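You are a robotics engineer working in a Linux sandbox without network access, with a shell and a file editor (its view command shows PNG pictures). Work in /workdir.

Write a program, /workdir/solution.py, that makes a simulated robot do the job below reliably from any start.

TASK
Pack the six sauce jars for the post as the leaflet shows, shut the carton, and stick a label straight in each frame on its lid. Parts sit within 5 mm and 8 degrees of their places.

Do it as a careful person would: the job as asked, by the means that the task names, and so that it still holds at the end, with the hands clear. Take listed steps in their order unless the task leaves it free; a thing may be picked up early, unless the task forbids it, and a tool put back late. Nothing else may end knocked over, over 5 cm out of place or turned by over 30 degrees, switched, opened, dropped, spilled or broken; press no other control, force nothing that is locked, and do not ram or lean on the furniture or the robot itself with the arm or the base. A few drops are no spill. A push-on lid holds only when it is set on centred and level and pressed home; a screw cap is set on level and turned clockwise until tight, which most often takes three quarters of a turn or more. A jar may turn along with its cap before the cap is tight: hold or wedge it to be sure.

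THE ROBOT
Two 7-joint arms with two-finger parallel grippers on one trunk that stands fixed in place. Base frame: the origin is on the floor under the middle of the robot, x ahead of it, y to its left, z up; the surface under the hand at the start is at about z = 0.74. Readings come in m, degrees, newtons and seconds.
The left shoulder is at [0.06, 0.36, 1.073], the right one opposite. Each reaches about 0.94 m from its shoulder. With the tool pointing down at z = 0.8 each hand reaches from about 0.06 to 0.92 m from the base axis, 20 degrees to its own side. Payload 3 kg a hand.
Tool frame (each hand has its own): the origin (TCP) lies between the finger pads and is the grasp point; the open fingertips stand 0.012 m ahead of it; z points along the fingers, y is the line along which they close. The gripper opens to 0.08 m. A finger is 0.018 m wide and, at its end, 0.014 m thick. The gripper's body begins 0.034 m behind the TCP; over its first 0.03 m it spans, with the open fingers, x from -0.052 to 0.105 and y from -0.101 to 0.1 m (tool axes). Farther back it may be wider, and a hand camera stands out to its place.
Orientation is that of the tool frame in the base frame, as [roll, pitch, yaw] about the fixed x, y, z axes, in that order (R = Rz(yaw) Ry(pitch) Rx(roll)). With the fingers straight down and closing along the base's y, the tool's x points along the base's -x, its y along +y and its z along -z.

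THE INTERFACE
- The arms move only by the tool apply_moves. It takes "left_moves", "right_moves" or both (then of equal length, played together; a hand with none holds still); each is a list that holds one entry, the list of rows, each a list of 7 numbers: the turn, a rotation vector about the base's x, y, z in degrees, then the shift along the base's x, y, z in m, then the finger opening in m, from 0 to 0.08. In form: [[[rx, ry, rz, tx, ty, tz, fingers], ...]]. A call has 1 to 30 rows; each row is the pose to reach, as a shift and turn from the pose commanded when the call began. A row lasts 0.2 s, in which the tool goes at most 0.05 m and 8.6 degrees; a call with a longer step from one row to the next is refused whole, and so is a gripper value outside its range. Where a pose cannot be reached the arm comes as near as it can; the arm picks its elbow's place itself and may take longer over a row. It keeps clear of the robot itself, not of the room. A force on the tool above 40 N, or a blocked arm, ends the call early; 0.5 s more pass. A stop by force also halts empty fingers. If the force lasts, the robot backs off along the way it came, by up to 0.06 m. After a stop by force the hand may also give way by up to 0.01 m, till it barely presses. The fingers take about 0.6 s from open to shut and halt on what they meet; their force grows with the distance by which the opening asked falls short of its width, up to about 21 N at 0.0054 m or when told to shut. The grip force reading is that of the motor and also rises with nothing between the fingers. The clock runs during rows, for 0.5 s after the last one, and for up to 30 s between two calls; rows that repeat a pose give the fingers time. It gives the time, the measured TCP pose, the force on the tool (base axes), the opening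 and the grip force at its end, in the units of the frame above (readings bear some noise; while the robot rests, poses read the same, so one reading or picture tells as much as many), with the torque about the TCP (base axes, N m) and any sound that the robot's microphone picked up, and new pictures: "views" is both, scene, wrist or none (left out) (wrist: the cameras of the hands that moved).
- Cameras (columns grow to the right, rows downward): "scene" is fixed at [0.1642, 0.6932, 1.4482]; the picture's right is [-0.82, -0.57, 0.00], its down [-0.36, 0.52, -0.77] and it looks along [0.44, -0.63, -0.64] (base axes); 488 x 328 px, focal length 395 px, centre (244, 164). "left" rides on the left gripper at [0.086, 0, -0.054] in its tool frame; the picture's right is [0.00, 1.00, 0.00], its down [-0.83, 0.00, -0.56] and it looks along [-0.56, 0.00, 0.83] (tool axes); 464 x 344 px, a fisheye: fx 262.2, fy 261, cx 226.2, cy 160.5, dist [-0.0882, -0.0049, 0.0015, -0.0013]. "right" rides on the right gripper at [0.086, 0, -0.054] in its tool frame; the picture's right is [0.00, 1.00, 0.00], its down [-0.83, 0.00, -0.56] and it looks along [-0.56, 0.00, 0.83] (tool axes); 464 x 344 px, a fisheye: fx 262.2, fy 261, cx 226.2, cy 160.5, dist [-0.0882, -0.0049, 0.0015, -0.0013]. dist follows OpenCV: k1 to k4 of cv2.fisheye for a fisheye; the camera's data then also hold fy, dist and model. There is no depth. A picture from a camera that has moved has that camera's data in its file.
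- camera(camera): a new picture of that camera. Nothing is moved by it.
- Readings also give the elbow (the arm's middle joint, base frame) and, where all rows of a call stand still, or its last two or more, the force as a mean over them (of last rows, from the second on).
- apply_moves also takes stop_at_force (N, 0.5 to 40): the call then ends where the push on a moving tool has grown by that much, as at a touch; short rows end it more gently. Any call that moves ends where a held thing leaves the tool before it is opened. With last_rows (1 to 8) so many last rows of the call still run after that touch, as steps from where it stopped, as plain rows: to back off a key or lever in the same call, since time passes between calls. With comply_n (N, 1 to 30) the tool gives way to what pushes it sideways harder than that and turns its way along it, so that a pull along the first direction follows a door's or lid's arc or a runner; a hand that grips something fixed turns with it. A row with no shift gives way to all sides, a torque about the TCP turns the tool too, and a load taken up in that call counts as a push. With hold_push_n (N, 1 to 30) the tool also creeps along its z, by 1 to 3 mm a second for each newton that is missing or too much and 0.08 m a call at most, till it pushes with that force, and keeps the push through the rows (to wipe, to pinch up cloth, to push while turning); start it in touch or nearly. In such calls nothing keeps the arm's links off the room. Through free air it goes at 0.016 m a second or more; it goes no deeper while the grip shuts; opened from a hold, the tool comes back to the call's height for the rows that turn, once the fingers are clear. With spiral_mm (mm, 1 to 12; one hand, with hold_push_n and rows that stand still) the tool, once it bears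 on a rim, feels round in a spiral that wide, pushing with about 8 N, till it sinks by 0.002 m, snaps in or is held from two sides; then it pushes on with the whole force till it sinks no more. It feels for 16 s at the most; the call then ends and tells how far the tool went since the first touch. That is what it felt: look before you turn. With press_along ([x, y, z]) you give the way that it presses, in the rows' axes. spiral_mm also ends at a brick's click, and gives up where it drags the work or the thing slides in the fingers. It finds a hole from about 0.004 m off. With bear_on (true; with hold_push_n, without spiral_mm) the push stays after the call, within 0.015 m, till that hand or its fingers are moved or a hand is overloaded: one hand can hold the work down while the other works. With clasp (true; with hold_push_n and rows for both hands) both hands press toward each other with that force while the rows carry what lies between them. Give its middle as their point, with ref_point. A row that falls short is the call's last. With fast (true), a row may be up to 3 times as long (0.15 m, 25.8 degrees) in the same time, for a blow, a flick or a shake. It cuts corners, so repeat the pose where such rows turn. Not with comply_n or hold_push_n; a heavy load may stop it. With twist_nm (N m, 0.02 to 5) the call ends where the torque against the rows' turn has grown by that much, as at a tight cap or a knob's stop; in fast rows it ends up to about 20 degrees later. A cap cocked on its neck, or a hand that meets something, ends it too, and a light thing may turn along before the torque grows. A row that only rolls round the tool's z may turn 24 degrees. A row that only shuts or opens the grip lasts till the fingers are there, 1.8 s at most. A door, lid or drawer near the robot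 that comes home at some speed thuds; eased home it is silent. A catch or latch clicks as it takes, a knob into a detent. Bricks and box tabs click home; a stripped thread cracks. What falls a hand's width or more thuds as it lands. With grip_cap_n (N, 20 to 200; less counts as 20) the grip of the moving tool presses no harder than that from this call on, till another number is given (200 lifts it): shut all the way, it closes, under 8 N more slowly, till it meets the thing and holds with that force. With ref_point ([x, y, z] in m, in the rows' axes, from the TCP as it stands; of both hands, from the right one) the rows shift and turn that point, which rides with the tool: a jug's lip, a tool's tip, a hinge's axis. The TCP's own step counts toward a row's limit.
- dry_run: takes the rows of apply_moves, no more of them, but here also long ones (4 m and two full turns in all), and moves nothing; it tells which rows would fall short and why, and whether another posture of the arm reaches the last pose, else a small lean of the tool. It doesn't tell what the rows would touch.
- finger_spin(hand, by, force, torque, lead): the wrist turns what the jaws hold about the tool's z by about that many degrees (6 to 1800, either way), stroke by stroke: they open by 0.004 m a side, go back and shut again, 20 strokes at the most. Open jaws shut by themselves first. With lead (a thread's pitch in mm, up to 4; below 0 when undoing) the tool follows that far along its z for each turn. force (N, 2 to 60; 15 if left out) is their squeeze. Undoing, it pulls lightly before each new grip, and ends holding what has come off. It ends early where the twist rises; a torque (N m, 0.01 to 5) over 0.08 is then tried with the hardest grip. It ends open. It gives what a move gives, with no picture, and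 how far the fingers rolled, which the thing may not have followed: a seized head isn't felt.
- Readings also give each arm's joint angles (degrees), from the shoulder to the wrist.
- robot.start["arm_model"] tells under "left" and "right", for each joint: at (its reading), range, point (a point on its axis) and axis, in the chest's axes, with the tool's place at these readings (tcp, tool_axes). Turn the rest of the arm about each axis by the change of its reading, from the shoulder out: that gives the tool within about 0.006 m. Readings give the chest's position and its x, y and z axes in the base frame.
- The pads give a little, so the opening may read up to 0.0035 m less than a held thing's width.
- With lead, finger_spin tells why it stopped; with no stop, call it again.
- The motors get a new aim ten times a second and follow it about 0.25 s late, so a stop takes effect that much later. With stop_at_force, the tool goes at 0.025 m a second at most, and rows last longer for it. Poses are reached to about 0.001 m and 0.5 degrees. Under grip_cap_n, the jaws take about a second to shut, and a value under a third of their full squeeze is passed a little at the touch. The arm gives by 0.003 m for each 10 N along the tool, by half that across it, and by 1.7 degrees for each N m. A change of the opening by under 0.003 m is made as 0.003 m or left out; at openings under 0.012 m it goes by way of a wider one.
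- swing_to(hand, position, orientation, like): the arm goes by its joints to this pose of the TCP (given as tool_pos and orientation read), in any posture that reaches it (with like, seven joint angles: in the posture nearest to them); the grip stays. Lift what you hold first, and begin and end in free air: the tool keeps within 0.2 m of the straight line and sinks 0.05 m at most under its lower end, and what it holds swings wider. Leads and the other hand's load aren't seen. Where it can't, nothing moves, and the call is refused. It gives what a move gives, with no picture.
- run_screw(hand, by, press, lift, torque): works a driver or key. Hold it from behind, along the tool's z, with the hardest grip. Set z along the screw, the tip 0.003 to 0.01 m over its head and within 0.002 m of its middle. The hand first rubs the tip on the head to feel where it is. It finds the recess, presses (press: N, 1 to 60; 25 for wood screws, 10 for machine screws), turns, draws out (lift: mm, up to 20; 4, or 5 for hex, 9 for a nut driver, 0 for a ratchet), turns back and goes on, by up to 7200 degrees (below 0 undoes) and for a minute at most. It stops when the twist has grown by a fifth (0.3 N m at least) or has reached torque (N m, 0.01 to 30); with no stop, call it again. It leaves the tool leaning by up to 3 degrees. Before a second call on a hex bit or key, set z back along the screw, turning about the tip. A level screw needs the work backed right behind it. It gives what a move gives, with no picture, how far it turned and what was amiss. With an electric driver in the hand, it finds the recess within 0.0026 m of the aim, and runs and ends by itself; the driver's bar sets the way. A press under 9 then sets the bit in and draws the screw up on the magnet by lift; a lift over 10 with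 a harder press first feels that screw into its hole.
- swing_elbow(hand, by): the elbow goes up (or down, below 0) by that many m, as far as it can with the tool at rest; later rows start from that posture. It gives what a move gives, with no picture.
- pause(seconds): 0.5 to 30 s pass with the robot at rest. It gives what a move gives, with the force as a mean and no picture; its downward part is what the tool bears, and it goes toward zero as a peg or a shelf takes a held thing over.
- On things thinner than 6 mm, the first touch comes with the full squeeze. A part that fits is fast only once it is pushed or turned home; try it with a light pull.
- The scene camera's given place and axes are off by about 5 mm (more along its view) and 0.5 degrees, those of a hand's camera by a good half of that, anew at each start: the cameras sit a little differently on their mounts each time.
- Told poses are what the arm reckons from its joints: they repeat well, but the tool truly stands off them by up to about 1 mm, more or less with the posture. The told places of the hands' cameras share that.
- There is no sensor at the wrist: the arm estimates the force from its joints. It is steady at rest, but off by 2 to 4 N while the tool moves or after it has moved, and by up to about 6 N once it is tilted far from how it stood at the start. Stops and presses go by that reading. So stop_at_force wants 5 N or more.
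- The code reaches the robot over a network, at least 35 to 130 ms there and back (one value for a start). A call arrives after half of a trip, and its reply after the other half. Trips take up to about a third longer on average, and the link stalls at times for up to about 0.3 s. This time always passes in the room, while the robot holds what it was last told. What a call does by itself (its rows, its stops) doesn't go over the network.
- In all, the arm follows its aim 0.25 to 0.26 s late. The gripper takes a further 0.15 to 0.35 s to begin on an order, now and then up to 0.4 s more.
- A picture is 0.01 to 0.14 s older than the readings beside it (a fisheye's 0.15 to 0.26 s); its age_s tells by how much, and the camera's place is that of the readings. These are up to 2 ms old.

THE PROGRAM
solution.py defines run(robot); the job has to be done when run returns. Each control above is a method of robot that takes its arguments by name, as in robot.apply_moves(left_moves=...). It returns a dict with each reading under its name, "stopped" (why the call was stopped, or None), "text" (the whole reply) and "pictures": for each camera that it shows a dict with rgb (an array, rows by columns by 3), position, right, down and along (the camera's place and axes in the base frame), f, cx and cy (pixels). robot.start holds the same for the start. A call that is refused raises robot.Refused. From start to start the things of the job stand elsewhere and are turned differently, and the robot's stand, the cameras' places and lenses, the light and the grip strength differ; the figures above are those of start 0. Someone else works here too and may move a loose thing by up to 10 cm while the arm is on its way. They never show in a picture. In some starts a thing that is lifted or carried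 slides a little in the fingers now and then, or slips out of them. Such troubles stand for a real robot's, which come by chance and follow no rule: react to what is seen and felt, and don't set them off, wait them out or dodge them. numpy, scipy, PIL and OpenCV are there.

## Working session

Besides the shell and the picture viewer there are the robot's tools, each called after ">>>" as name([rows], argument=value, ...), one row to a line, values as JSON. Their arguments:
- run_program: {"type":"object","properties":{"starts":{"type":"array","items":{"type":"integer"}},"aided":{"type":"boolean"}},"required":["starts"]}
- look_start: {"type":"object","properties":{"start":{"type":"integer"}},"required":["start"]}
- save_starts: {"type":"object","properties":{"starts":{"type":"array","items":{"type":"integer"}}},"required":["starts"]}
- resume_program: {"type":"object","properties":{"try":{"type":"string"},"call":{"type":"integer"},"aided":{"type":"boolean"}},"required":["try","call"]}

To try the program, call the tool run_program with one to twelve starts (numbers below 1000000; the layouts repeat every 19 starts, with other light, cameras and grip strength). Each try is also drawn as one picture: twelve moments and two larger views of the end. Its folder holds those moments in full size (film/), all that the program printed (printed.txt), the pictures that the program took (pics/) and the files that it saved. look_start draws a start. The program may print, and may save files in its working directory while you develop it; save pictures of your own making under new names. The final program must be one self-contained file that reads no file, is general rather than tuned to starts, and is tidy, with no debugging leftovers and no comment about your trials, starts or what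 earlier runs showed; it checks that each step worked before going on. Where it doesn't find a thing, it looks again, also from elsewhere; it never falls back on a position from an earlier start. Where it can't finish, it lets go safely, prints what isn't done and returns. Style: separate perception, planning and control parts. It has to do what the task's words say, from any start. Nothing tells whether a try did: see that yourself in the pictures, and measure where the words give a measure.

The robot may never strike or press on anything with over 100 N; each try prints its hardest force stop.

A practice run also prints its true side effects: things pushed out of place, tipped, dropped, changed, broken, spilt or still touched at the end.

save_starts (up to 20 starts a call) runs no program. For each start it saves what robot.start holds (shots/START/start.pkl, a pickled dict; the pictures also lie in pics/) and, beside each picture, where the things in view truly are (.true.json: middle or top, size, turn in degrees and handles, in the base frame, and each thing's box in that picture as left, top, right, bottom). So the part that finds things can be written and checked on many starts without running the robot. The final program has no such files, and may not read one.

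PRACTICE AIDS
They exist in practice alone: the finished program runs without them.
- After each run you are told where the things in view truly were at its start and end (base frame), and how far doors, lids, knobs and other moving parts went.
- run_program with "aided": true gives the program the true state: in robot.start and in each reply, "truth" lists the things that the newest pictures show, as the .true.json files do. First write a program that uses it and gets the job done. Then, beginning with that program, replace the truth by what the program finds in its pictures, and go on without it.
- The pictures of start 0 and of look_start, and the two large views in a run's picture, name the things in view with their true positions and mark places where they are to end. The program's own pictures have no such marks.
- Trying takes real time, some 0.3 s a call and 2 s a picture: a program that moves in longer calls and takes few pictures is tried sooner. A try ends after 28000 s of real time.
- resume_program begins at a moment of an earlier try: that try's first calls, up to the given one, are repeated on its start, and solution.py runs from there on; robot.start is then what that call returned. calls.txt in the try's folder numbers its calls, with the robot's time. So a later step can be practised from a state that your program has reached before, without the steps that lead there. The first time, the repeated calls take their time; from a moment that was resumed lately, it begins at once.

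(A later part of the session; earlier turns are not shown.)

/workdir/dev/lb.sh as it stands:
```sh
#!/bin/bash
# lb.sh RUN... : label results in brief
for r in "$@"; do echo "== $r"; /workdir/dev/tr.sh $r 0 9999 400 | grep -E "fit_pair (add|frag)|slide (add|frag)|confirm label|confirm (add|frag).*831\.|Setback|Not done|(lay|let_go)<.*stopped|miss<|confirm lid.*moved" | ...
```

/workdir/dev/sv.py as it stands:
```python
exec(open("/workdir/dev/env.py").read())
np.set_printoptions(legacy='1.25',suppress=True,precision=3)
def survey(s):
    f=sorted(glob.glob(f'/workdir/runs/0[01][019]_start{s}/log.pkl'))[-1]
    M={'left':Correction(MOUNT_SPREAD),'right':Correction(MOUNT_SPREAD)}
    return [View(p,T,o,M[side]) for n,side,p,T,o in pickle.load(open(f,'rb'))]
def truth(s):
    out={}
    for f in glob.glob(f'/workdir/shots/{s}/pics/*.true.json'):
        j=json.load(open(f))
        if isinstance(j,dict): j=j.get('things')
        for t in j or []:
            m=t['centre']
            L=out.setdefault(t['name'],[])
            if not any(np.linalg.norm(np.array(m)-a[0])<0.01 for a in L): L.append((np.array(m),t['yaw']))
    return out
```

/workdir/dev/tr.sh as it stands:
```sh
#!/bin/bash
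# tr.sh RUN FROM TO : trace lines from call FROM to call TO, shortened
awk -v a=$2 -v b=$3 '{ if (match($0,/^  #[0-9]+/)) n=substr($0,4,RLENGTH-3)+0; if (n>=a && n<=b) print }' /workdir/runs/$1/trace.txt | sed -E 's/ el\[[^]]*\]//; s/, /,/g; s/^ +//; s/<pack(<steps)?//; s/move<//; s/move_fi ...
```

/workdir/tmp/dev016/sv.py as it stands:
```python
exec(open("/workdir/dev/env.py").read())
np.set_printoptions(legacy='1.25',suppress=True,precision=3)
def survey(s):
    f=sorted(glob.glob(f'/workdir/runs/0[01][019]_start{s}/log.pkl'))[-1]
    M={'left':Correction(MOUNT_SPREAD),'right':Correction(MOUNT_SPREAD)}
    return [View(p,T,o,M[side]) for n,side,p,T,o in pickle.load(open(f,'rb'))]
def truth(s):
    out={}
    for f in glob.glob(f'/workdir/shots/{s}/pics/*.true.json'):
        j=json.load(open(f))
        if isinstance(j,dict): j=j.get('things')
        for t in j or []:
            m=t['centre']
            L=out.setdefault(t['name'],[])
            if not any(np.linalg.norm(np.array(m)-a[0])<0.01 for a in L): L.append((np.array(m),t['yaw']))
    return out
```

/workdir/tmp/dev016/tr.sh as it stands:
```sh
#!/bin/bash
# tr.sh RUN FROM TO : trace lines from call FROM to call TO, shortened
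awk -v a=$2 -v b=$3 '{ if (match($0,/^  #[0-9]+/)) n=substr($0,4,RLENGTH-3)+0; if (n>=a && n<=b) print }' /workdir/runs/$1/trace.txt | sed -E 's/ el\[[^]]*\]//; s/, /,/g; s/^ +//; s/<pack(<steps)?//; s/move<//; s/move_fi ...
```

>>> run_program(starts=[47,48,49,50,52,53], aided=true)

```text
start 47: the program ran to its end; ended at 1102 s after 473 calls; force stops 0; side effects: none; picture: runs/032_start47/film.png
truly, at the start (base frame, m): jar carton middle [0.615, 0.16, 0.763], turned -89.0 degrees; foam pad middle [0.416, 0.18, 0.745], turned -103.0 degrees; long divider middle [0.459, 0.421, 0.764], turned -68.0 degrees; short divider middle [0.42, 0.405, 0.764], turned -68.0 degrees; short divider middle [0.381, 0.39, 0.764], turned -68.0 degrees; net sleeve middle [0.36, 0.014, 0.764], turned 97.0 degrees; sauce jar middle [0.566, -0.003, 0.775], turned -138.0 degrees; net sleeve middle [0.342, -0.101, 0.764], turned -3.0 degrees; sauce jar middle [0.542, -0.104, 0.775], turned -127.0 degrees; net sleeve middle [0.373, -0.183, 0.764], turned -7.0 degrees; sauce jar middle [0.545, -0.194, 0.775], turned 142.0 degrees; net sleeve middle [0.445, 0.021, 0.764], turned 93.0 degrees; sauce jar middle [0.651, -0.011, 0.775], turned -81.0 degrees; net sleeve middle [0.43, -0.075, 0.764], turned 149.0 degrees; sauce jar middle [0.642, -0.082, 0.775], turned -54.0 degrees; net sleeve middle [0.449, -0.188, 0.764], turned -173.0 degrees
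truly, at the end (base frame, m): jar carton middle [0.618, 0.157, 0.763], turned -88.0 degrees; carton lid middle [0.619, 0.157, 0.815], turned -88.0 degrees; address label middle [0.617, 0.212, 0.831], turned -87.0 degrees; fragile label middle [0.62, 0.102, 0.831], turned -88.0 degrees; divider stand middle [0.419, 0.405, 0.749], turned -67.0 degrees; blue label roll middle [0.443, 0.643, 0.76], turned -10.0 degrees; spool middle [0.443, 0.733, 0.78], turned -90.0 degrees; yellow label roll middle [0.623, 0.643, 0.76], turned -50.0 degrees; spool block middle [0.533, 0.733, 0.747], turned -90.0 degrees; clip disc middle [0.366, 0.765, 0.748], turned 90.0 degrees; spool middle [0.623, 0.733, 0.78], turned -90.0 degrees
Setback: the fingers did not get hold of the net sleeve.
Setback: the net sleeve slipped out of the fingers.
Setback: the net sleeve slipped out of the fingers.
The parcel is packed, shut and labelled.
cpu 223.11457435

start 48: the program ran to its end; ended at 1004 s after 435 calls; force stops 0; side effects: none; picture: runs/032_start48/film.png
truly, at the start (base frame, m): jar carton middle [0.607, 0.062, 0.763], turned -91.0 degrees; foam pad middle [0.416, 0.097, 0.745], turned -106.0 degrees; long divider middle [0.476, 0.314, 0.764], turned -81.0 degrees; short divider middle [0.434, 0.307, 0.764], turned -81.0 degrees; short divider middle [0.393, 0.301, 0.764], turned -81.0 degrees; net sleeve middle [0.357, -0.066, 0.764], turned 93.0 degrees; sauce jar middle [0.536, -0.104, 0.775], turned -159.0 degrees; net sleeve middle [0.35, -0.185, 0.764], turned 109.0 degrees; sauce jar middle [0.529, -0.249, 0.775], turned 90.0 degrees; net sleeve middle [0.364, -0.272, 0.764], turned 111.0 degrees; sauce jar middle [0.523, -0.311,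 0.775], turned -88.0 degrees; net sleeve middle [0.441, -0.064, 0.764], turned 152.0 degrees; sauce jar middle [0.618, -0.166, 0.775], turned 13.0 degrees; net sleeve middle [0.442, -0.169, 0.764], turned 135.0 degrees; sauce jar middle [0.69, -0.256, 0.775], turned -3.0 degrees; net sleeve middle [0.442, -0.257, 0.764], turned -175.0 degrees
truly, at the end (base frame, m): jar carton middle [0.609, 0.06, 0.763], turned -90.0 degrees; carton lid middle [0.609, 0.059, 0.815], turned -90.0 degrees; address label middle [0.61, 0.116, 0.831], turned -90.0 degrees; fragile label middle [0.612, 0.004, 0.831], turned -90.0 degrees; blue label roll middle [0.443, 0.543, 0.76], turned -10.0 degrees; red label roll middle [0.533, 0.543, 0.76], turned -90.0 degrees; yellow label roll middle [0.623, 0.543, 0.76], turned -50.0 degrees; divider stand middle [0.437, 0.308, 0.749], turned -81.0 degrees; spool middle [0.623, 0.633, 0.78], turned -90.0 degrees
Setback: the net sleeve slipped out of the fingers.
The parcel is packed, shut and labelled.
cpu 165.305548569

start 49: the program ran to its end; ended at 906 s after 413 calls; force stops 0; side effects: none; picture: runs/032_start49/film.png
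truly, at the start (base frame, m): jar carton middle [0.677, -0.034, 0.763], turned -96.0 degrees; foam pad middle [0.497, -0.06, 0.745], turned 93.0 degrees; long divider middle [0.553, 0.177, 0.764], turned -77.0 degrees; short divider middle [0.512, 0.167, 0.764], turned -77.0 degrees; short divider middle [0.471, 0.158, 0.764], turned -77.0 degrees; net sleeve middle [0.462, -0.2, 0.764], turned 94.0 degrees; sauce jar middle [0.649, -0.204, 0.775], turned -140.0 degrees; net sleeve middle [0.453, -0.283, 0.764], turned -115.0 degrees; sauce jar middle [0.648, -0.293, 0.775], turned -117.0 degrees; net sleeve middle [0.494, -0.38, 0.764], turned 116.0 degrees; sauce jar middle [0.662, -0.371, 0.775], turned 95.0 degrees; net sleeve middle [0.548, -0.208, 0.764], turned 133.0 degrees; sauce jar middle [0.746, -0.196, 0.775], turned -75.0 degrees; net sleeve middle [0.552, -0.296, 0.764], turned 158.0 degrees; sauce jar middle [0.746, -0.282, 0.775], turned -54.0 degrees; net sleeve middle [0.584, -0.38, 0.764], turned 160.0 degrees
truly, at the end (base frame, m): jar carton middle [0.679, -0.037, 0.763], turned -95.0 degrees; carton lid middle [0.68, -0.038, 0.815], turned -95.0 degrees; address label middle [0.686, 0.017, 0.831], turned -95.0 degrees; fragile label middle [0.677, -0.092, 0.831], turned -95.0 degrees; blue label roll middle [0.543, 0.443, 0.76], turned -10.0 degrees; spool middle [0.633, 0.533, 0.78], turned -90.0 degrees; red label roll middle [0.633, 0.443, 0.76], turned -90.0 degrees; spool block middle [0.633, 0.533, 0.747], turned -90.0 degrees; spool middle [0.723, 0.533, 0.78], turned -90.0 degrees; yellow label roll middle [0.723, 0.443, 0.76], turned -50.0 degrees
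The parcel is packed, shut and labelled.
cpu 136.083608922

start 50: the program ran to its end; ended at 932 s after 415 calls; force stops 0; side effects: none; picture: runs/032_start50/film.png
truly, at the start (base frame, m): jar carton middle [0.645, -0.059, 0.763], turned -89.0 degrees; foam pad middle [0.472, 0.028, 0.745], turned -78.0 degrees; long divider middle [0.522, 0.247, 0.764], turned -89.0 degrees; short divider middle [0.48, 0.246, 0.764], turned -89.0 degrees; short divider middle [0.438, 0.245, 0.764], turned -89.0 degrees; net sleeve middle [0.386, -0.167, 0.764], turned 59.0 degrees; sauce jar middle [0.598, -0.215, 0.775], turned -140.0 degrees; net sleeve middle [0.407, -0.25, 0.764], turned 102.0 degrees; sauce jar middle [0.634, -0.318, 0.775], turned -38.0 degrees; net sleeve middle [0.43, -0.347, 0.764], turned 91.0 degrees; sauce jar middle [0.581, -0.389, 0.775], turned -80.0 degrees; net sleeve middle [0.503, -0.207, 0.764], turned 161.0 degrees; sauce jar middle [0.683, -0.206, 0.775], turned 32.0 degrees; net sleeve middle [0.543, -0.296, 0.764], turned 88.0 degrees; sauce jar middle [0.715, -0.285, 0.775], turned 24.0 degrees; net sleeve middle [0.501, -0.373, 0.764], turned 177.0 degrees
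truly, at the end (base frame, m): jar carton middle [0.647, -0.062, 0.763], turned -88.0 degrees; carton lid middle [0.648, -0.061, 0.815], turned -88.0 degrees; address label middle [0.646, -0.005, 0.831], turned -87.0 degrees; fragile label middle [0.652, -0.115, 0.831], turned -88.0 degrees; spool middle [0.493, 0.533, 0.78], turned -90.0 degrees; blue label roll middle [0.493, 0.443, 0.76], turned -10.0 degrees; spool middle [0.583, 0.533, 0.78], turned -90.0 degrees; red label roll middle [0.583, 0.443, 0.76], turned -90.0 degrees; spool block middle [0.583, 0.533, 0.747], turned -90.0 degrees; spool middle [0.673, 0.533, 0.78], turned -90.0 degrees; yellow label roll middle [0.673, 0.443, 0.76], turned -50.0 degrees; divider stand middle [0.48, 0.246, 0.749], turned -89.0 degrees; dispenser base middle [0.633, 0.755, 0.763], turned -90.0 degrees
The parcel is packed, shut and labelled.
cpu 137.975278577

start 52: the program ran to its end; ended at 569 s after 244 calls; force stops 0; side effects: none; picture: runs/032_start52/film.png
truly, at the start (base frame, m): jar carton middle [0.545, 0.011, 0.763], turned -95.0 degrees; foam pad middle [0.35, 0.026, 0.745], turned -90.0 degrees; long divider middle [0.402, 0.253, 0.764], turned -84.0 degrees; short divider middle [0.36, 0.249, 0.764], turned -84.0 degrees; short divider middle [0.318, 0.244, 0.764], turned -84.0 degrees; net sleeve middle [0.306, -0.127, 0.764], turned 90.0 degrees; sauce jar middle [0.485, -0.149, 0.775], turned -144.0 degrees; net sleeve middle [0.289, -0.223, 0.764], turned -4.0 degrees; sauce jar middle [0.603, -0.35, 0.775], turned 1.0 degrees; net sleeve middle [0.308, -0.322, 0.764], turned 116.0 degrees; sauce jar middle [0.527, -0.351, 0.775], turned -88.0 degrees; net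 sleeve middle [0.398, -0.165, 0.764], turned 150.0 degrees; sauce jar middle [0.586, -0.161, 0.775], turned 107.0 degrees; net sleeve middle [0.395, -0.245, 0.764], turned 97.0 degrees; sauce jar middle [0.615, -0.26, 0.775], turned -147.0 degrees; net sleeve middle [0.414, -0.338, 0.764], turned 178.0 degrees
truly, at the end (base frame, m): jar carton middle [0.547, 0.01, 0.763], turned -94.0 degrees; foam pad middle [0.547, 0.009, 0.749], turned -94.0 degrees; long divider middle [0.547, 0.011, 0.771], turned -94.0 degrees; short divider middle [0.55, 0.042, 0.771], turned -4.0 degrees; short divider middle [0.545, -0.02, 0.771], turned -4.0 degrees; net sleeve middle [0.521, 0.075, 0.778], turned 41.0 degrees; sauce jar middle [0.485, -0.149, 0.775], turned -144.0 degrees; net sleeve middle [0.515, 0.013, 0.778], turned 110.0 degrees; sauce jar middle [0.603, -0.35, 0.775], turned 1.0 degrees; net sleeve middle [0.308, -0.322, 0.764], turned 116.0 degrees; sauce jar middle [0.527, -0.351, 0.775], turned -88.0 degrees; net sleeve middle [0.583, 0.072, 0.778], turned 102.0 degrees; sauce jar middle [0.586, -0.161, 0.775], turned 107.0 degrees; net sleeve middle [0.578, 0.009, 0.778], turned 123.0 degrees; sauce jar middle [0.615, -0.26, 0.775], turned -147.0 degrees; net sleeve middle [0.574, -0.054, 0.778], turned -94.0 degrees
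Setback: a pose was out of reach.
Setback: a pose was out of reach.
Setback: a pose was out of reach.
Setback: a pose was out of reach.
Setback: a pose was out of reach.
Setback: a pose was out of reach.
Setback: a pose was out of reach.
Setback: a pose was out of reach.
Setback: a pose was out of reach.
Not done: the net sleeves and what follows, as the net sleeve could not be put in its place.
cpu 134.369747494

start 53: the program ran to its end; ended at 1022 s after 426 calls; force stops 0; side effects: none; picture: runs/032_start53/film.png
truly, at the start (base frame, m): jar carton middle [0.653, 0.1, 0.763], turned -91.0 degrees; foam pad middle [0.423, 0.09, 0.745], turned -96.0 degrees; long divider middle [0.503, 0.292, 0.764], turned -83.0 degrees; short divider middle [0.462, 0.287, 0.764], turned -83.0 degrees; short divider middle [0.42, 0.282, 0.764], turned -83.0 degrees; net sleeve middle [0.408, -0.074, 0.764], turned 174.0 degrees; sauce jar middle [0.653, -0.05, 0.775], turned -96.0 degrees; net sleeve middle [0.497, -0.055, 0.764], turned -36.0 degrees; sauce jar middle [0.668, -0.171, 0.775], turned -175.0 degrees; net sleeve middle [0.418, -0.23, 0.764], turned 124.0 degrees; sauce jar middle [0.596, -0.169, 0.775], turned -107.0 degrees; net sleeve middle [0.582, -0.055, 0.764], turned -174.0 degrees; sauce jar middle [0.721, -0.073, 0.775], turned -160.0 degrees; net sleeve middle [0.506, -0.151, 0.764], turned 158.0 degrees; sauce jar middle [0.819, -0.231, 0.775], turned -11.0 degrees; net sleeve middle [0.502, -0.23, 0.764], turned 175.0 degrees
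truly, at the end (base frame, m): jar carton middle [0.655, 0.096, 0.763], turned -90.0 degrees; carton lid middle [0.656, 0.097, 0.815], turned -90.0 degrees; address label middle [0.656, 0.152, 0.831], turned -91.0 degrees; fragile label middle [0.657, 0.043, 0.831], turned -90.0 degrees; blue label roll middle [0.493, 0.593, 0.76], turned -10.0 degrees; spool middle [0.493, 0.683, 0.78], turned -90.0 degrees; red label roll middle [0.583, 0.593, 0.76], turned -90.0 degrees; divider stand middle [0.462, 0.287, 0.749], turned -83.0 degrees; spool middle [0.583, 0.683, 0.78], turned -90.0 degrees; spool block middle [0.583, 0.683, 0.747], turned -90.0 degrees; yellow label roll middle [0.673, 0.593, 0.76], turned -50.0 degrees; spool middle [0.673, 0.683, 0.78], turned -90.0 degrees
Setback: the net sleeve is no longer under the hand.
The parcel is packed, shut and labelled.
cpu 172.65291336
```

```bash
cd /workdir; grep -n "Setback" runs/032_start52/trace.txt | head -2; n=$(grep -B3 -m1 "Setback" runs/032_start52/trace.txt | grep -o "#[0-9]*" | tail -1 | tr -d '#'); echo $n; grep -E "^  #($((n-3))|$((n-2))|$((n-1))|$n|$((n+1))|$((n+2))|$((n+3))) " runs/032_start52/trace.txt | cut -c1-520; cat runs/032_start52/calls.txt | sed -n "$((n-1)),$((n+1))p" | cut -c1-300
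```

```text
319:Setback: a pose was out of reach.
326:Setback: a pose was out of reach.
164
  #161 t354.2 r move<insert<pack_one n10 [578.6 9.8 861.6 | 179.7 -0.4 -93.6] e[-0.2, -0.2, 0.1] F[0.9, 2.0, -1.1] op0.06 gf0.0 el[0.32, -0.33, 1.27] 
  #162 PIC 59 r views<sits<pack_one
  #163 t368.6 r move<travel<use n21 [420.0 -459.7 1039.9 | -179.9 0.0 179.9] e[0.0, 0.3, -0.1] F[-0.1, 1.7, -0.2] op0.08 gf0.0 el[0.02, -0.23, 1.37] 
  #164 t373.1 l move<travel<approach n27 [291.0 -212.7 1040.4 | -179.9 -0.1 106.2] e[1.9, 9.6, 175.4] F[0.1, 0.1, 1.0] op0.0679 gf0.1 el[0.11, 0.22, 1.36] ['left hand out of reach, approached as far as the arm can: row 19 (row 19: the arm would meet the other arm; short by 0.011 m and 1.0 degrees)']
  #165 t376.2 l move<back_off<recovering n5 [291.3 -211.6 1046.4 | 180.0 0.0 106.2] e[0.3, 1.1, -4.0] F[1.3, -1.4, 1.9] op0.0679 gf0.1 el[0.26, 0.26, 1.31] ['left hand out of reach, approached as far as the arm can: row 3 (row 3: the arm would meet the other arm; short by 0.003 m and 0.0 degrees)']
  #166 t377.0 l move<back_off<recovering n5 [291.3 -211.6 1046.3 | 180.0 0.0 106.2] e[0.0, 0.0, -10.1] F[1.3, -1.4, 2.0] op0.0679 gf0.0 el[0.26, 0.26, 1.31] ['left hand out of reach, approached as far as the arm can: row 1 (row 1: the arm would meet the other arm; short by 0.003 m and 0.0 degrees)']
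  #167 t378.4 r move<back_off<recovering n4 [420.1 -459.5 1049.8 | -179.9 0.0 179.9] e[0.1, 0.2, -0.1] F[0.2, 1.4, -0.8] op0.08 gf0.1 el[0.01, -0.24, 1.37] 
163 368.6 s apply_moves
164 373.1 s apply_moves
165 376.2 s apply_moves
```

```bash
cd /workdir && dev/lb.sh 032_start47 032_start48 032_start49 032_start50 032_start53 | grep -E "==|confirm (add|frag)|slide|lid moved|Setback" | cut -c1-120
```

```text
== 032_start47
Setback: the fingers did not get hold of the sleeve.
Setback: the sleeve slipped out of the fingers.
Setback: the sleeve slipped out of the fingers.
   lid moved -1.1 -0.2 0 | 0 0 -0.1
slide address label [-0.5 0 0.3 | 0 -0.7 0.1]
   lid moved 1.0 -0.3 0 | 0 0.0 -0.7
confirm address label sup 1.00/74  moved [-0.4 0.2 0 | 0 0 0.6]
slide fragile label [0.3 0 -6.6 | 0 -0.4 -0.1]
   lid moved -0.3 1.5 0 | 0 0 1.0
confirm fragile label sup 1.00/96  moved [0.4 -0.7 0 | 0 0.0 -0.4]
== 032_start48
Setback: the sleeve slipped out of the fingers.
   lid moved -1.2 -0.7 0 | 0 0.0 0.1
slide address label [-1.1 0 -0.6 | 0 0.2 -0.1]
   lid moved 0.5 -1.3 0 | 0 0 0
confirm address label sup 1.00/72  moved [-1.9 1.1 0 | 0 0 -0.4]
slide fragile label [-1.1 0 -1.5 | 0.1 0.2 0]
   lid moved 1.4 1.2 0 | 0 0 -0.2
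confirm fragile label sup 0.99/144  moved [-0.3 2.5 0 | 0 0 -0.2]
== 032_start49
slide address label [-1.4 0 -0.6 | 0 0 0]
confirm address label sup 1.00/75  moved [-0.4 1.7 0 | 0 0 -0.3]
slide fragile label [-1.2 0 -1.4 | 0 -0.6 0]
   lid moved 0.5 1.5 0 | 0 0 0.8
confirm fragile label sup 1.00/95  moved [-0.8 1.5 0 | 0 0 0.1]
== 032_start50
slide address label [-1.3 0 -0.3 | 0 0.8 0]
   lid moved -0.2 1.2 0 | 0 0 -0.3
confirm address label sup 1.00/76  moved [-0.2 0.4 0 | 0 0 0]
slide fragile label [0.2 0 0.1 | 0.1 -0.2 -0.1]
confirm fragile label sup 1.00/98  moved [0.1 1.2 0 | 0 0 -0.1]
== 032_start53
Setback: the sleeve is no longer under the hand.
slide address label [-0.3 0 -7.2 | 0 -0.5 -0.1]
confirm address label sup 1.00/79  moved [-0.1 0.4 0 | 0 0 -0.2]
slide fragile label [-1.1 0.1 -7.2 | 0 0.8 0.1]
confirm fragile label sup 1.00/102  moved [-0.3 0.9 0 | 0 0.0 0]
```

View /workdir/runs/032_start52/film.png

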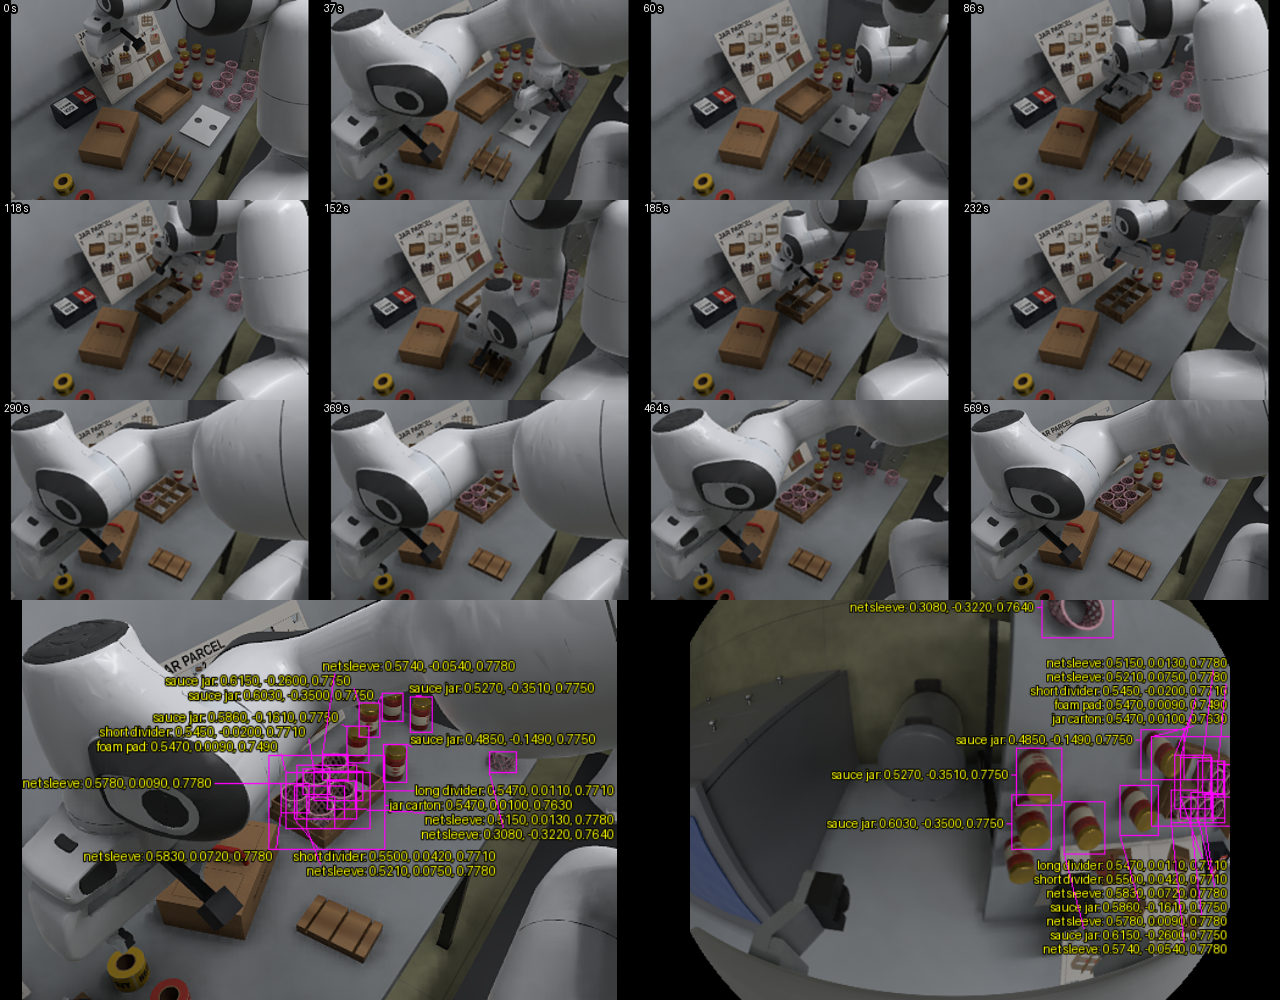

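```bash
cd /workdir && grep -h "out of reach" runs/02[1-9]*/trace.txt runs/03*/trace.txt runs/019*/trace.txt | grep -v "032_start52" | sed -E 's/ F\[.*el/ el/' | cut -c1-300 | head -30; echo; grep -h " r move<travel<use" runs/032*/trace.txt | grep -o "el\[.*\]" | sort | uniq -c | sort -rn | head -20;  grep -h " l move<travel<use" runs/032*/trace.txt | grep -o "el\[.*\]" | sort | uniq -c | sort -rn | head
```

```text
  #164 t373.1 l move<travel<approach n27 [291.0 -212.7 1040.4 | -179.9 -0.1 106.2] e[1.9, 9.6, 175.4] el[0.11, 0.22, 1.36] ['left hand out of reach, approached as far as the arm can: row 19 (row 19: the arm would meet the other arm; short by 0.011 m and 1.0 degrees)']
Setback: a pose was out of reach.
  #165 t376.2 l move<back_off<recovering n5 [291.3 -211.6 1046.4 | 180.0 0.0 106.2] e[0.3, 1.1, -4.0] el[0.26, 0.26, 1.31] ['left hand out of reach, approached as far as the arm can: row 3 (row 3: the arm would meet the other arm; short by 0.003 m and 0.0 degrees)']
  #166 t377.0 l move<back_off<recovering n5 [291.3 -211.6 1046.3 | 180.0 0.0 106.2] e[0.0, 0.0, -10.1] el[0.26, 0.26, 1.31] ['left hand out of reach, approached as far as the arm can: row 1 (row 1: the arm would meet the other arm; short by 0.003 m and 0.0 degrees)']
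  #169 t388.0 l move<travel<approach n9 [289.3 -218.4 1046.5 | 180.0 -0.1 105.4] e[0.6, 3.1, 181.5] el[0.27, 0.26, 1.31] ['left hand out of reach, approached as far as the arm can: row 1 (row 1: the arm would meet the other arm; short by 0.004 m and 0.0 degrees)']
Setback: a pose was out of reach.
  #170 t389.2 l move<back_off<recovering n5 [289.1 -218.2 1049.8 | 180.0 0.0 105.4] e[-0.2, 0.2, -6.7] el[0.26, 0.26, 1.31] ['left hand out of reach, approached as far as the arm can: row 3 (row 3: the arm would meet the other arm; short by 0.006 m and 0.0 degrees)']
  #171 t390.0 l move<back_off<recovering n5 [289.1 -218.2 1049.8 | 180.0 0.0 105.4] e[0.0, 0.0, -10.0] el[0.26, 0.26, 1.31] ['left hand out of reach, approached as far as the arm can: row 1 (row 1: the arm would meet the other arm; short by 0.003 m and 0.0 degrees)']
  #174 t401.0 l move<travel<approach n9 [289.1 -218.3 1049.8 | 180.0 -0.1 105.4] e[0.2, 3.2, 184.8] el[0.26, 0.26, 1.31] ['left hand out of reach, approached as far as the arm can: row 1 (row 1: the arm would meet the other arm; short by 0.003 m and 0.0 degrees)']
Setback: a pose was out of reach.
  #175 t402.0 l move<back_off<recovering n5 [289.2 -218.1 1052.6 | 180.0 -0.1 105.4] e[0.1, 0.2, -7.2] el[0.26, 0.26, 1.31] ['left hand out of reach, approached as far as the arm can: row 2 (row 2: the arm would meet the other arm; short by 0.004 m and 0.0 degrees)']
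  #176 t402.8 l move<back_off<recovering n5 [289.2 -218.1 1052.5 | 180.0 -0.1 105.4] e[0.0, 0.0, -10.1] el[0.26, 0.26, 1.31] ['left hand out of reach, approached as far as the arm can: row 1 (row 1: the arm would meet the other arm; short by 0.003 m and 0.0 degrees)']
  #218 t511.2 l move<travel<approach n29 [310.0 -311.2 1039.2 | 179.8 -0.1 106.1] e[1.1, 10.6, 174.2] el[0.23, 0.16, 1.27] ['left hand out of reach, approached as far as the arm can: row 21 (row 21: the arm would meet the other arm; short by 0.011 m and 1.0 degrees)']
Setback: a pose was out of reach.
  #222 t520.6 l move<travel<approach n9 [309.7 -313.0 1049.0 | 179.8 0.1 105.7] e[1.7, 8.0, 184.0] el[0.22, 0.16, 1.28] ['left hand out of reach, approached as far as the arm can: row 1 (row 1: the arm would meet the other arm; short by 0.008 m and 1.0 degrees)']
Setback: a pose was out of reach.
  #226 t529.7 l move<travel<approach n9 [309.7 -312.6 1059.6 | 179.8 0.1 105.7] e[1.6, 8.5, 194.6] el[0.21, 0.16, 1.28] ['left hand out of reach, approached as far as the arm can: row 1 (row 1: the arm would meet the other arm; short by 0.008 m and 1.0 degrees)']
Setback: a pose was out of reach.
  #231 t540.8 l move<travel<approach n10 [309.8 -312.8 1069.3 | 180.0 0.0 105.7] e[1.9, 8.6, 204.3] el[0.19, 0.15, 1.29] ['left hand out of reach, approached as far as the arm can: row 1 (row 1: the arm would meet the other arm; short by 0.009 m and 1.0 degrees)']
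Setback: a pose was out of reach.
  #235 t549.8 l move<travel<approach n10 [309.1 -313.4 1079.6 | 180.0 0.0 105.7] e[0.8, 7.8, 214.6] el[0.18, 0.15, 1.29] ['left hand out of reach, approached as far as the arm can: row 1 (row 1: the arm would meet the other arm; short by 0.008 m and 1.0 degrees)']
Setback: a pose was out of reach.
  #239 t558.5 l move<travel<approach n10 [309.4 -314.8 1090.4 | 180.0 0.0 105.7] e[1.1, 6.4, 225.4] el[0.18, 0.15, 1.29] ['left hand out of reach, approached as far as the arm can: row 1 (row 1: the arm would meet the other arm; short by 0.007 m and 1.0 degrees)']
Setback: a pose was out of reach.
  #45 t91.7 r move<travel<post_watcher n24 [508.9 230.4 1039.6 | 179.1 36.1 -141.3] e[-2.1, -16.9, 94.7] el[0.09, -0.13, 1.3] ['right hand out of reach, approached as far as the arm can: row 18 (row 18: the arm would meet the other arm; short by 0.017 m and 1.0 degrees)']
  #45 t91.5 r move<travel<post_watcher n25 [512.0 229.6 1039.5 | 178.9 35.2 -151.7] e[-4.5, -29.2, 94.6] el[0.08, -0.13, 1.3] ['right hand out of reach, approached as far as the arm can: row 19 (row 19: the arm would meet the other arm; short by 0.03 m and 2.0 degrees)']
  #102 t184.9 r move<travel<post_watcher n22 [468.4 178.3 1039.6 | -179.8 36.6 -150.2] e[-0.4, -3.1, 78.9] el[0.04, -0.16, 1.33] ['right hand out of reach, approached as far as the arm can: row 17 (row 17: the arm would meet the other arm; short by 0.004 m and 0.0 degrees)']
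  #106 t188.3 r move<back_off<recovering n5 [469.0 177.8 1046.0 | -180.0 36.7 -150.2] e[0.6, -0.5, -3.6] el[0.04, -0.16, 1.33] ['right hand out of reach, approached as far as the arm can: row 3 (row 3: the arm would meet the other arm; short by 0.004 m and 0.0 degrees)']
  #107 t189.1 r move<back_off<recovering n5 [469.0 177.8 1046.0 | -180.0 36.7 -150.2] e[0.0, 0.0, -10.0] el[0.04, -0.16, 1.33] ['right hand out of reach, approached as far as the arm can: row 1 (row 1: the arm would meet the other arm; short by 0.003 m and 0.0 degrees)']
  #110 t199.9 r move<travel<post_watcher n22 [502.2 193.7 1039.9 | 179.9 36.7 -150.0] e[-1.0, -3.9, 79.1] el[0.08, -0.15, 1.32] ['right hand out of reach, approached as far as the arm can: row 17 (row 17: the arm would meet the other arm; short by 0.004 m and 0.0 degrees)']

     11 el[0.02, -0.24, 1.37]
     10 el[0.02, -0.23, 1.37]
      4 el[0.02, -0.22, 1.37]
      4 el[0.01, -0.26, 1.38]
      4 el[0.01, -0.25, 1.38]
      3 el[0.0, -0.27, 1.38]
      2 el[-0.04, -0.6, 1.27]
      2 el[-0.04, -0.56, 1.31]
      2 el[-0.03, -0.37, 1.39]
      2 el[-0.02, -0.36, 1.39]
      1 el[0.02, -0.24, 1.38]
      1 el[0.01, -0.27, 1.38]
      1 el[0.01, -0.24, 1.37]
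      1 el[0.0, -0.28, 1.38]
      1 el[-0.05, -0.55, 1.32]
      1 el[-0.04, -0.61, 1.26]
      1 el[-0.04, -0.57, 1.3]
      1 el[-0.04, -0.55, 1.31]
      1 el[-0.04, -0.54, 1.32]
      1 el[-0.03, -0.62, 1.25]
      4 el[-0.01, 0.35, 1.39]
      3 el[-0.01, 0.36, 1.39]
      2 el[-0.04, 0.46, 1.37]
      2 el[-0.04, 0.45, 1.37]
      2 el[-0.02, 0.38, 1.39]
      2 el[-0.01, 0.37, 1.39]
      1 el[0.01, 0.32, 1.39]
      1 el[-0.05, 0.58, 1.28]
      1 el[-0.05, 0.55, 1.31]
      1 el[-0.04, 0.44, 1.37]
```

```bash
cd /workdir && cat dev/t9.py; n=$(grep -B3 -m1 "did not get hold" runs/032_start47/trace.txt | grep -o "#[0-9]*" | tail -1 | tr -d '#'); dev/tr.sh 032_start47 $((n-8)) $((n+32)) 170
```

```text
exec(open('dev/sv.py').read())
import time
SH={s.name:s for s in (CARTON,PAD,RACK,SLEEVE,JAR,LID,FEEDER,LEAFLET,LONG,SHORT,FRAGILE,ADDRESS)}
def world(s):
    B=Bench(); B.things=[Thing(SH[k],p) for k,p in pickle.load(open(f'tmp/stock{s}.pkl','rb'))]
    B.parcel=B.one(CARTON); B.spots=[t.pose for t in B.things if t.shape in (PAD,SLEEVE,JAR)]; return B
for s in map(int,sys.argv[1:]):
    t0=time.time(); B=world(s)
    C=B.parcel; busy='left'; line=f'{s:2d}'
    for sh,seats in ((PAD,[PAD_SEAT]),(LONG,[LONG_SEAT]),(SHORT,SHORT_SEATS),(SLEEVE,CELL_SEATS),(JAR,CELL_SEATS),(LID,[LID_SEAT])):
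        line+=' |'+sh.name[:3]
        for seat in seats:
            th=min(B.loose(sh),key=lambda t:flat_distance(t.pose,C.pose)); goal=C.pose@seat; way=HANDLING[sh]
            p=plan_transfer(th,goal,B.besides(th),busy); busy=p.side if p else busy
            if p is None: line+=' NONE'+str(th.place[:2].round(2))
            else:
                O=Obstacles(B.besides(th)); pick=th.pose@turn(Z,p.turn)@p.grasp; g=raised(goal,way.drop)
                place=g@turn(Z,best_turn(p.side,g,p.grasp,way.turns,way.release,O)[1])@p.grasp
                g1=O.gaps(pick,hand_columns(way.approach)).min()/MM; g2=O.gaps(place,hand_columns(way.release)).min()/MM
                line+=f' {p.side[0]}{min(g1,99):.0f}/{g2:.0f}'
                if lean_of(p.grasp@DOWN)>1: line+='t%.0f'%lean_of(p.grasp@DOWN)
                if sh in (LONG,SHORT,PAD): line+='(%.0f,%.0f)'%(p.grasp[0,3]/MM,p.grasp[2,3]/MM)
                if sh is SLEEVE and p.grasp[2,3]>0.049: line+='HI'
                try:
                    r=plan_route(p.side,raised(pick,0.02),raised(place,max(way.mouth+0.015,0.07)),hand_columns(way.squeeze,(sh,inverse(p.grasp))),O)
                    if len(r)>3: line+='V'
                    if r[0][2,3]-pick[2,3]>0.125: line+='H%.0f'%((r[0][2,3]-pick[2,3])/MM)
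                except Setback: line+='NOROUTE'
            th.pose=goal; B.mark_packed(th)
    for sh,fr in LABEL_FRAMES:
        l=B.one(sh); r=plan_label(l,B.one(LID).pose@fr,B.besides(l,B.one(FEEDER),B.one(ADDRESS),B.one(FRAGILE))); line+=' '+str(r and (r.slope,r.skew))
    print(line,'%.0fs'%(time.time()-t0))
#130 t267.4 l insert_one n10 [646.6 220.6 865.5 | 180 0 -177.6] e[-0.3,-0.5,0.5] F[1.3,2.3,1.5] op0.0603 gf0.1 
#131 PIC 51 l views<sits_one
fit_pair sleeve -> True sup 0.92/60 [646.4 220.0 754.8 | 0.1 -0.4 92.3] moved [-0.6 -0.3 0.8 | 0.1 -0.4 0] TRUE-est [0.6,1.2,-0.8] yaw 0.0
fit_pair carton -> True sup 0.94/121 [617.2 155.8 740.0 | 0 0 -87.8] TRUE-est [-0.2,1.2,0] yaw -0.2
misfit sleeve sits_one<g aside 0.1 high 0.8 lean 0.4 [0 -0.1 0.8 | 0.1 -0.4 0.1]
STATE after call 131: pack_one sleeve
#132 t277.4 l travel<approach n13 [359.9 12.6 864.9 | 180 -0.1 134.9] e[0,0.3,-0.1] F[-0.1,0.3,2.0] op0.0683 gf0.0 
#133 PIC 52 l locate<approach<pick
confirm sleeve -> True sup 0.82/67 [359.8 13.0 740.0 | 0 0.0 0] moved [-0.1 0.7 0 | 0 0.0 0] TRUE-est [0.2,1.0,0] yaw 0.0
confirm sleeve -> False sup 0.50/4 [369.3 -184.8 740.0 | 0 0 0.0] moved [0 0.0 0 | 0 0.0 0] TRUE-est [3.7,1.8,0] yaw 0.0
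#134 t281.7 l approach<pick n6 [359.8 13.5 817.5 | 180 -0.1 134.9] e[0,0.5,0.5] F[0.2,-0.8,0.5] op0.0683 gf0.2 
#135 PIC 53 l pick<fetch_one
confirm sleeve -> True sup 0.72/67 [360.0 12.7 740.0 | 0 0.0 -45.0] moved [0.3 0 0 | 0 0.0 0] TRUE-est [0,1.3,0] yaw 0.0
confirm sleeve -> True sup 0.78/134 [359.9 12.8 740.0 | 0 0.0 -45.0] moved [-0.1 0 0.0 | 0 0 0.0] TRUE-est [0.1,1.2,0] yaw 0.0
#136 t284.6 l pick<fetch n10 [359.7 12.8 784.8 | 180 -0.1 134.9] e[-0.2,0,-0.2] F[-1.1,1.6,1.8] op0.0683 gf0.1 
#137 t286.1 l set_fingers<pick<fetch n2 [359.8 12.6 785.9 | 180 -0.1 134.9] e[-0.1,-0.2,1.0] F[-0.6,2.9,4.0] op0.0455 gf4.0 ['stopped in row 2 (left hand): the held thing
#138 t287.6 l set_fingers<pick<fetch n2 [359.8 12.9 785.0 | 180 -0.1 135.0] e[-0.1,0.1,0.1] F[0.1,0.5,2.4] op0.0478 gf0.1 
Setback: the fingers did not get hold of the sleeve.
#139 t289.1 l set_fingers<back_off<recovering n2 [359.8 12.9 785.0 | 180 -0.1 135.0] e[0,0.1,0] F[0.1,0.7,2.4] op0.0616 gf0.1 
#140 t293.5 l back_off<recovering n19 [360.1 13.0 865.0 | 180 -0.1 135.0] e[0.3,0.1,0] F[0.3,-0.9,-0.6] op0.0616 gf0.1 
#141 t294.9 r back_off<recovering n4 [419.8 -460.1 1050.3 | 180 0.3 179.9] e[0.1,0.2,0.4] F[-0.2,-0.6,1.0] op0.08 gf0.1 
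#142 PIC 54 l locate_one<g
confirm sleeve -> True sup 0.85/67 [359.2 12.3 740.0 | 0 0.0 -45.0] moved [-0.2 -0.9 0 | 0 0.0 0] TRUE-est [0.8,0.7,0] yaw 0.0
#143 t303.0 l travel<approach n3 [359.2 12.5 865.1 | 180 -0.1 135.0] e[0,0.2,0.1] F[0.8,0.3,-0.3] op0.0676 gf0.0 
#144 PIC 55 l locate<approach<pick
confirm sleeve -> True sup 0.90/67 [359.1 12.0 740.0 | 0 0 -45.0] moved [0.2 -0.2 0 | 0 0 0.0] TRUE-est [0.9,1.0,0] yaw 0.0
confirm sleeve -> False sup 1.00/1 [369.3 -184.8 740.0 | 0 0 0.0] moved [0 0.0 0 | 0 0.0 0] TRUE-est [3.7,1.8,0] yaw 0.0
#145 t307.3 l approach<pick n6 [359.4 12.0 817.3 | 180 0.2 135.0] e[0.3,0,0.3] F[-0.6,1.3,1.2] op0.0676 gf0.1 
#146 PIC 56 l pick<fetch_one
confirm sleeve -> True sup 0.78/67 [359.3 12.3 740.0 | 0 0.0 -45.0] moved [-0.1 0.3 0 | 0 0.0 0] TRUE-est [0.7,0.7,0] yaw 0.0
confirm sleeve -> True sup 0.83/134 [359.2 12.1 740.0 | 0 0 -45.0] moved [0.1 -0.2 0 | 0 0 0.0] TRUE-est [0.8,0.9,0] yaw 0.0
#147 t310.1 l pick<fetch n10 [359.3 12.2 784.8 | 180 0.2 135.0] e[0.1,0.1,-0.2] F[0,0.9,0.9] op0.0676 gf0.0 
#148 t311.5 l set_fingers<pick<fetch n2 [359.3 12.1 785.3 | 180 0.2 135.0] e[0.1,-0.1,0.4] F[0.3,0.4,2.0] op0.0485 gf3.0 
#149 t313.5 l pick<fetch n7 [359.5 12.1 804.5 | 180 0.2 135.0] e[0.2,0,-0.5] F[2.3,0.8,0.9] op0.0488 gf3.2 
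#150 t318.0 l travel<carry n19 [583.2 217.7 865.0 | 180 0.1 -178.0] e[-0.1,0.1,0] F[1.2,0.8,-0.5] op0.0483 gf1.4 
#151 t322.3 r travel<post_watcher n18 [417.4 34.0 979.8 | 180 29.1 -140.3] e[-0.6,0.1,0.1] F[-0.9,-2.4,1.7] op0.08 gf0.1 
#152 PIC 57 l views<locate_parcel<aim
confirm carton -> True sup 0.90/252 [616.6 156.4 740.0 | 0 0 -87.7] moved [-0.6 -0.6 0 | 0 0 0.1] TRUE-est [0.4,0.6,0] yaw -0.3
fit_pair sleeve -> True sup 0.73/95 [581.4 217.2 817.3 | 0.2 0.8 2.0] moved [-1.9 -0.6 -2.7 | 0 0.9 0] TRUE-est [1.2,0.9,-0.3] yaw 0.0
fit_pair carton -> True sup 0.91/251 [616.5 156.8 740.0 | 0 0 -87.7] TRUE-est [0.5,0.2,0] yaw -0.3
slide sleeve [1.2 -0.6 2.7 | 0 0.9 0]
misfit sleeve aim<insert_one aside 1.6 high 23.3 lean 0.8 [-1.1 -1.2 23.3 | 0.2 0.8 -0.3]
#154 t325.2 l aim<insert n8 [583.7 218.9 841.7 | 180 0.8 -177.5] e[0.1,-0.2,0] F[0.6,0.2,1.5] op0.0483 gf1.5 
#155 PIC 59 l views<locate_parcel<aim
confirm carton -> True sup 0.86/242 [617.0 156.4 740.0 | 0 0 -87.7] moved [0.4 0.4 0 | 0 0 -0.1] TRUE-est [0,0.6,0] yaw -0.3
fit_pair sleeve -> True sup 0.74/96 [583.1 218.4 794.4 | 0.1 -0.5 2.5] moved [0.6 0.1 0.4 | 0.1 -0.6 0] TRUE-est [0.1,0.7,-0.4] yaw 0.0
fit_pair carton -> True sup 0.86/241 [617.0 156.7 740.0 | 0 0 -87.7] TRUE-est [0,0.3,0] yaw -0.3
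slide sleeve [1.0 -0.6 2.3 | -0.1 0.3 0]
misfit sleeve aim<insert_one aside 0.1 high 0.4 lean 0.5 [0.1 -0.1 0.4 | 0.1 -0.5 0.2]
#157 t331.0 l insert_one n21 [584.6 219.0 804.0 | 180 0.4 -177.5] e[0.6,-0.1,-0.8] F[-1.2,1.2,1.2] op0.0483 gf1.8 
#158 t332.4 l set_fingers<let_go<insert n2 [584.7 219.0 804.0 | 180 0.4 -177.5] e[0.5,0,-0.6] F[-1.1,1.2,1.3] op0.0603 gf0.0 
#159 t334.9 l insert_one n10 [583.4 219.3 864.9 | 180 0.4 -177.5] e[-0.9,0.3,0.5] F[-0.9,0.9,0.7] op0.0603 gf0.1 
#160 PIC 61 l views<sits_one
fit_pair sleeve -> True sup 0.78/118 [583.2 217.7 755.0 | 0.1 -0.2 92.3] moved [-0.8 -0.2 1.0 | 0.1 -0.2 0] TRUE-est [0.8,1.4,-1.0] yaw 0.0
fit_pair carton -> True sup 0.86/274 [616.7 156.2 740.0 | 0 0 -87.7] TRUE-est [0.3,0.8,0] yaw -0.3
misfit sleeve sits_one<g aside 0.5 high 1.0 lean 0.2 [-0.3 -0.5 1.0 | 0.1 -0.2 0]
STATE after call 161: pack_one sleeve
#162 t347.1 r travel<use n18 [419.4 -459.8 1039.6 | 180 0.2 -179.9] e[-0.6,0.2,-0.4] F[0.2,0.8,1.2] op0.08 gf0.1 
#163 t350.8 l travel<approach n13 [429.6 -77.1 865.0 | 180 -0.2 149.9] e[-0.5,-0.4,0] F[0.5,0.8,0.5] op0.0683 gf0.0 
#164 PIC 63 l locate<approach<pick
confirm sleeve -> True sup 0.87/67 [429.4 -76.4 740.0 | 0 0 0.0] moved [-0.8 0.3 0 | 0 0 0.0] TRUE-est [0.6,1.4,0] yaw 0.0
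#165 t355.2 l approach<pick n6 [429.7 -76.5 817.3 | 180 -0.2 149.9] e[0.3,-0.1,0.3] F[-0.4,-0.6,-2.1] op0.0683 gf0.0 
#166 PIC 64 l pick<fetch_one
confirm sleeve -> True sup 0.69/67 [429.3 -76.2 740.0 | 0 0 -30.0] moved [-0.1 0.2 0 | 0 0 0] TRUE-est [0.7,1.2,0] yaw 0.0
confirm sleeve -> True sup 0.81/134 [429.3 -76.2 740.0 | 0 0 -30.0] moved [0 0 0 | 0 0.0 0] TRUE-est [0.7,1.2,0] yaw 0.0
#167 t358.0 l pick<fetch n10 [429.7 -76.4 785.3 | 180 0.1 149.9] e[0.4,-0.2,0.3] F[0.6,-0.1,0.8] op0.0683 gf0.1 
#168 t359.4 l set_fingers<pick<fetch n2 [429.8 -76.4 785.7 | 180 0.1 149.9] e[0.4,-0.1,0.6] F[0.7,0.2,1.6] op0.0476 gf2.2 ['stopped in row 2 (left hand): the held thing l
#169 t360.4 l set_fingers<pick<fetch n2 [429.8 -76.4 785.7 | 180 0.1 149.9] e[0.4,-0.1,0.6] F[0.5,-0.1,0.8] op0.0474 gf1.2 
#170 t362.3 l pick<fetch n7 [429.3 -75.8 805.2 | 180 0.1 149.9] e[-0.3,0.5,-0.1] F[-0.1,0.3,-0.2] op0.0474 gf1.6 
```

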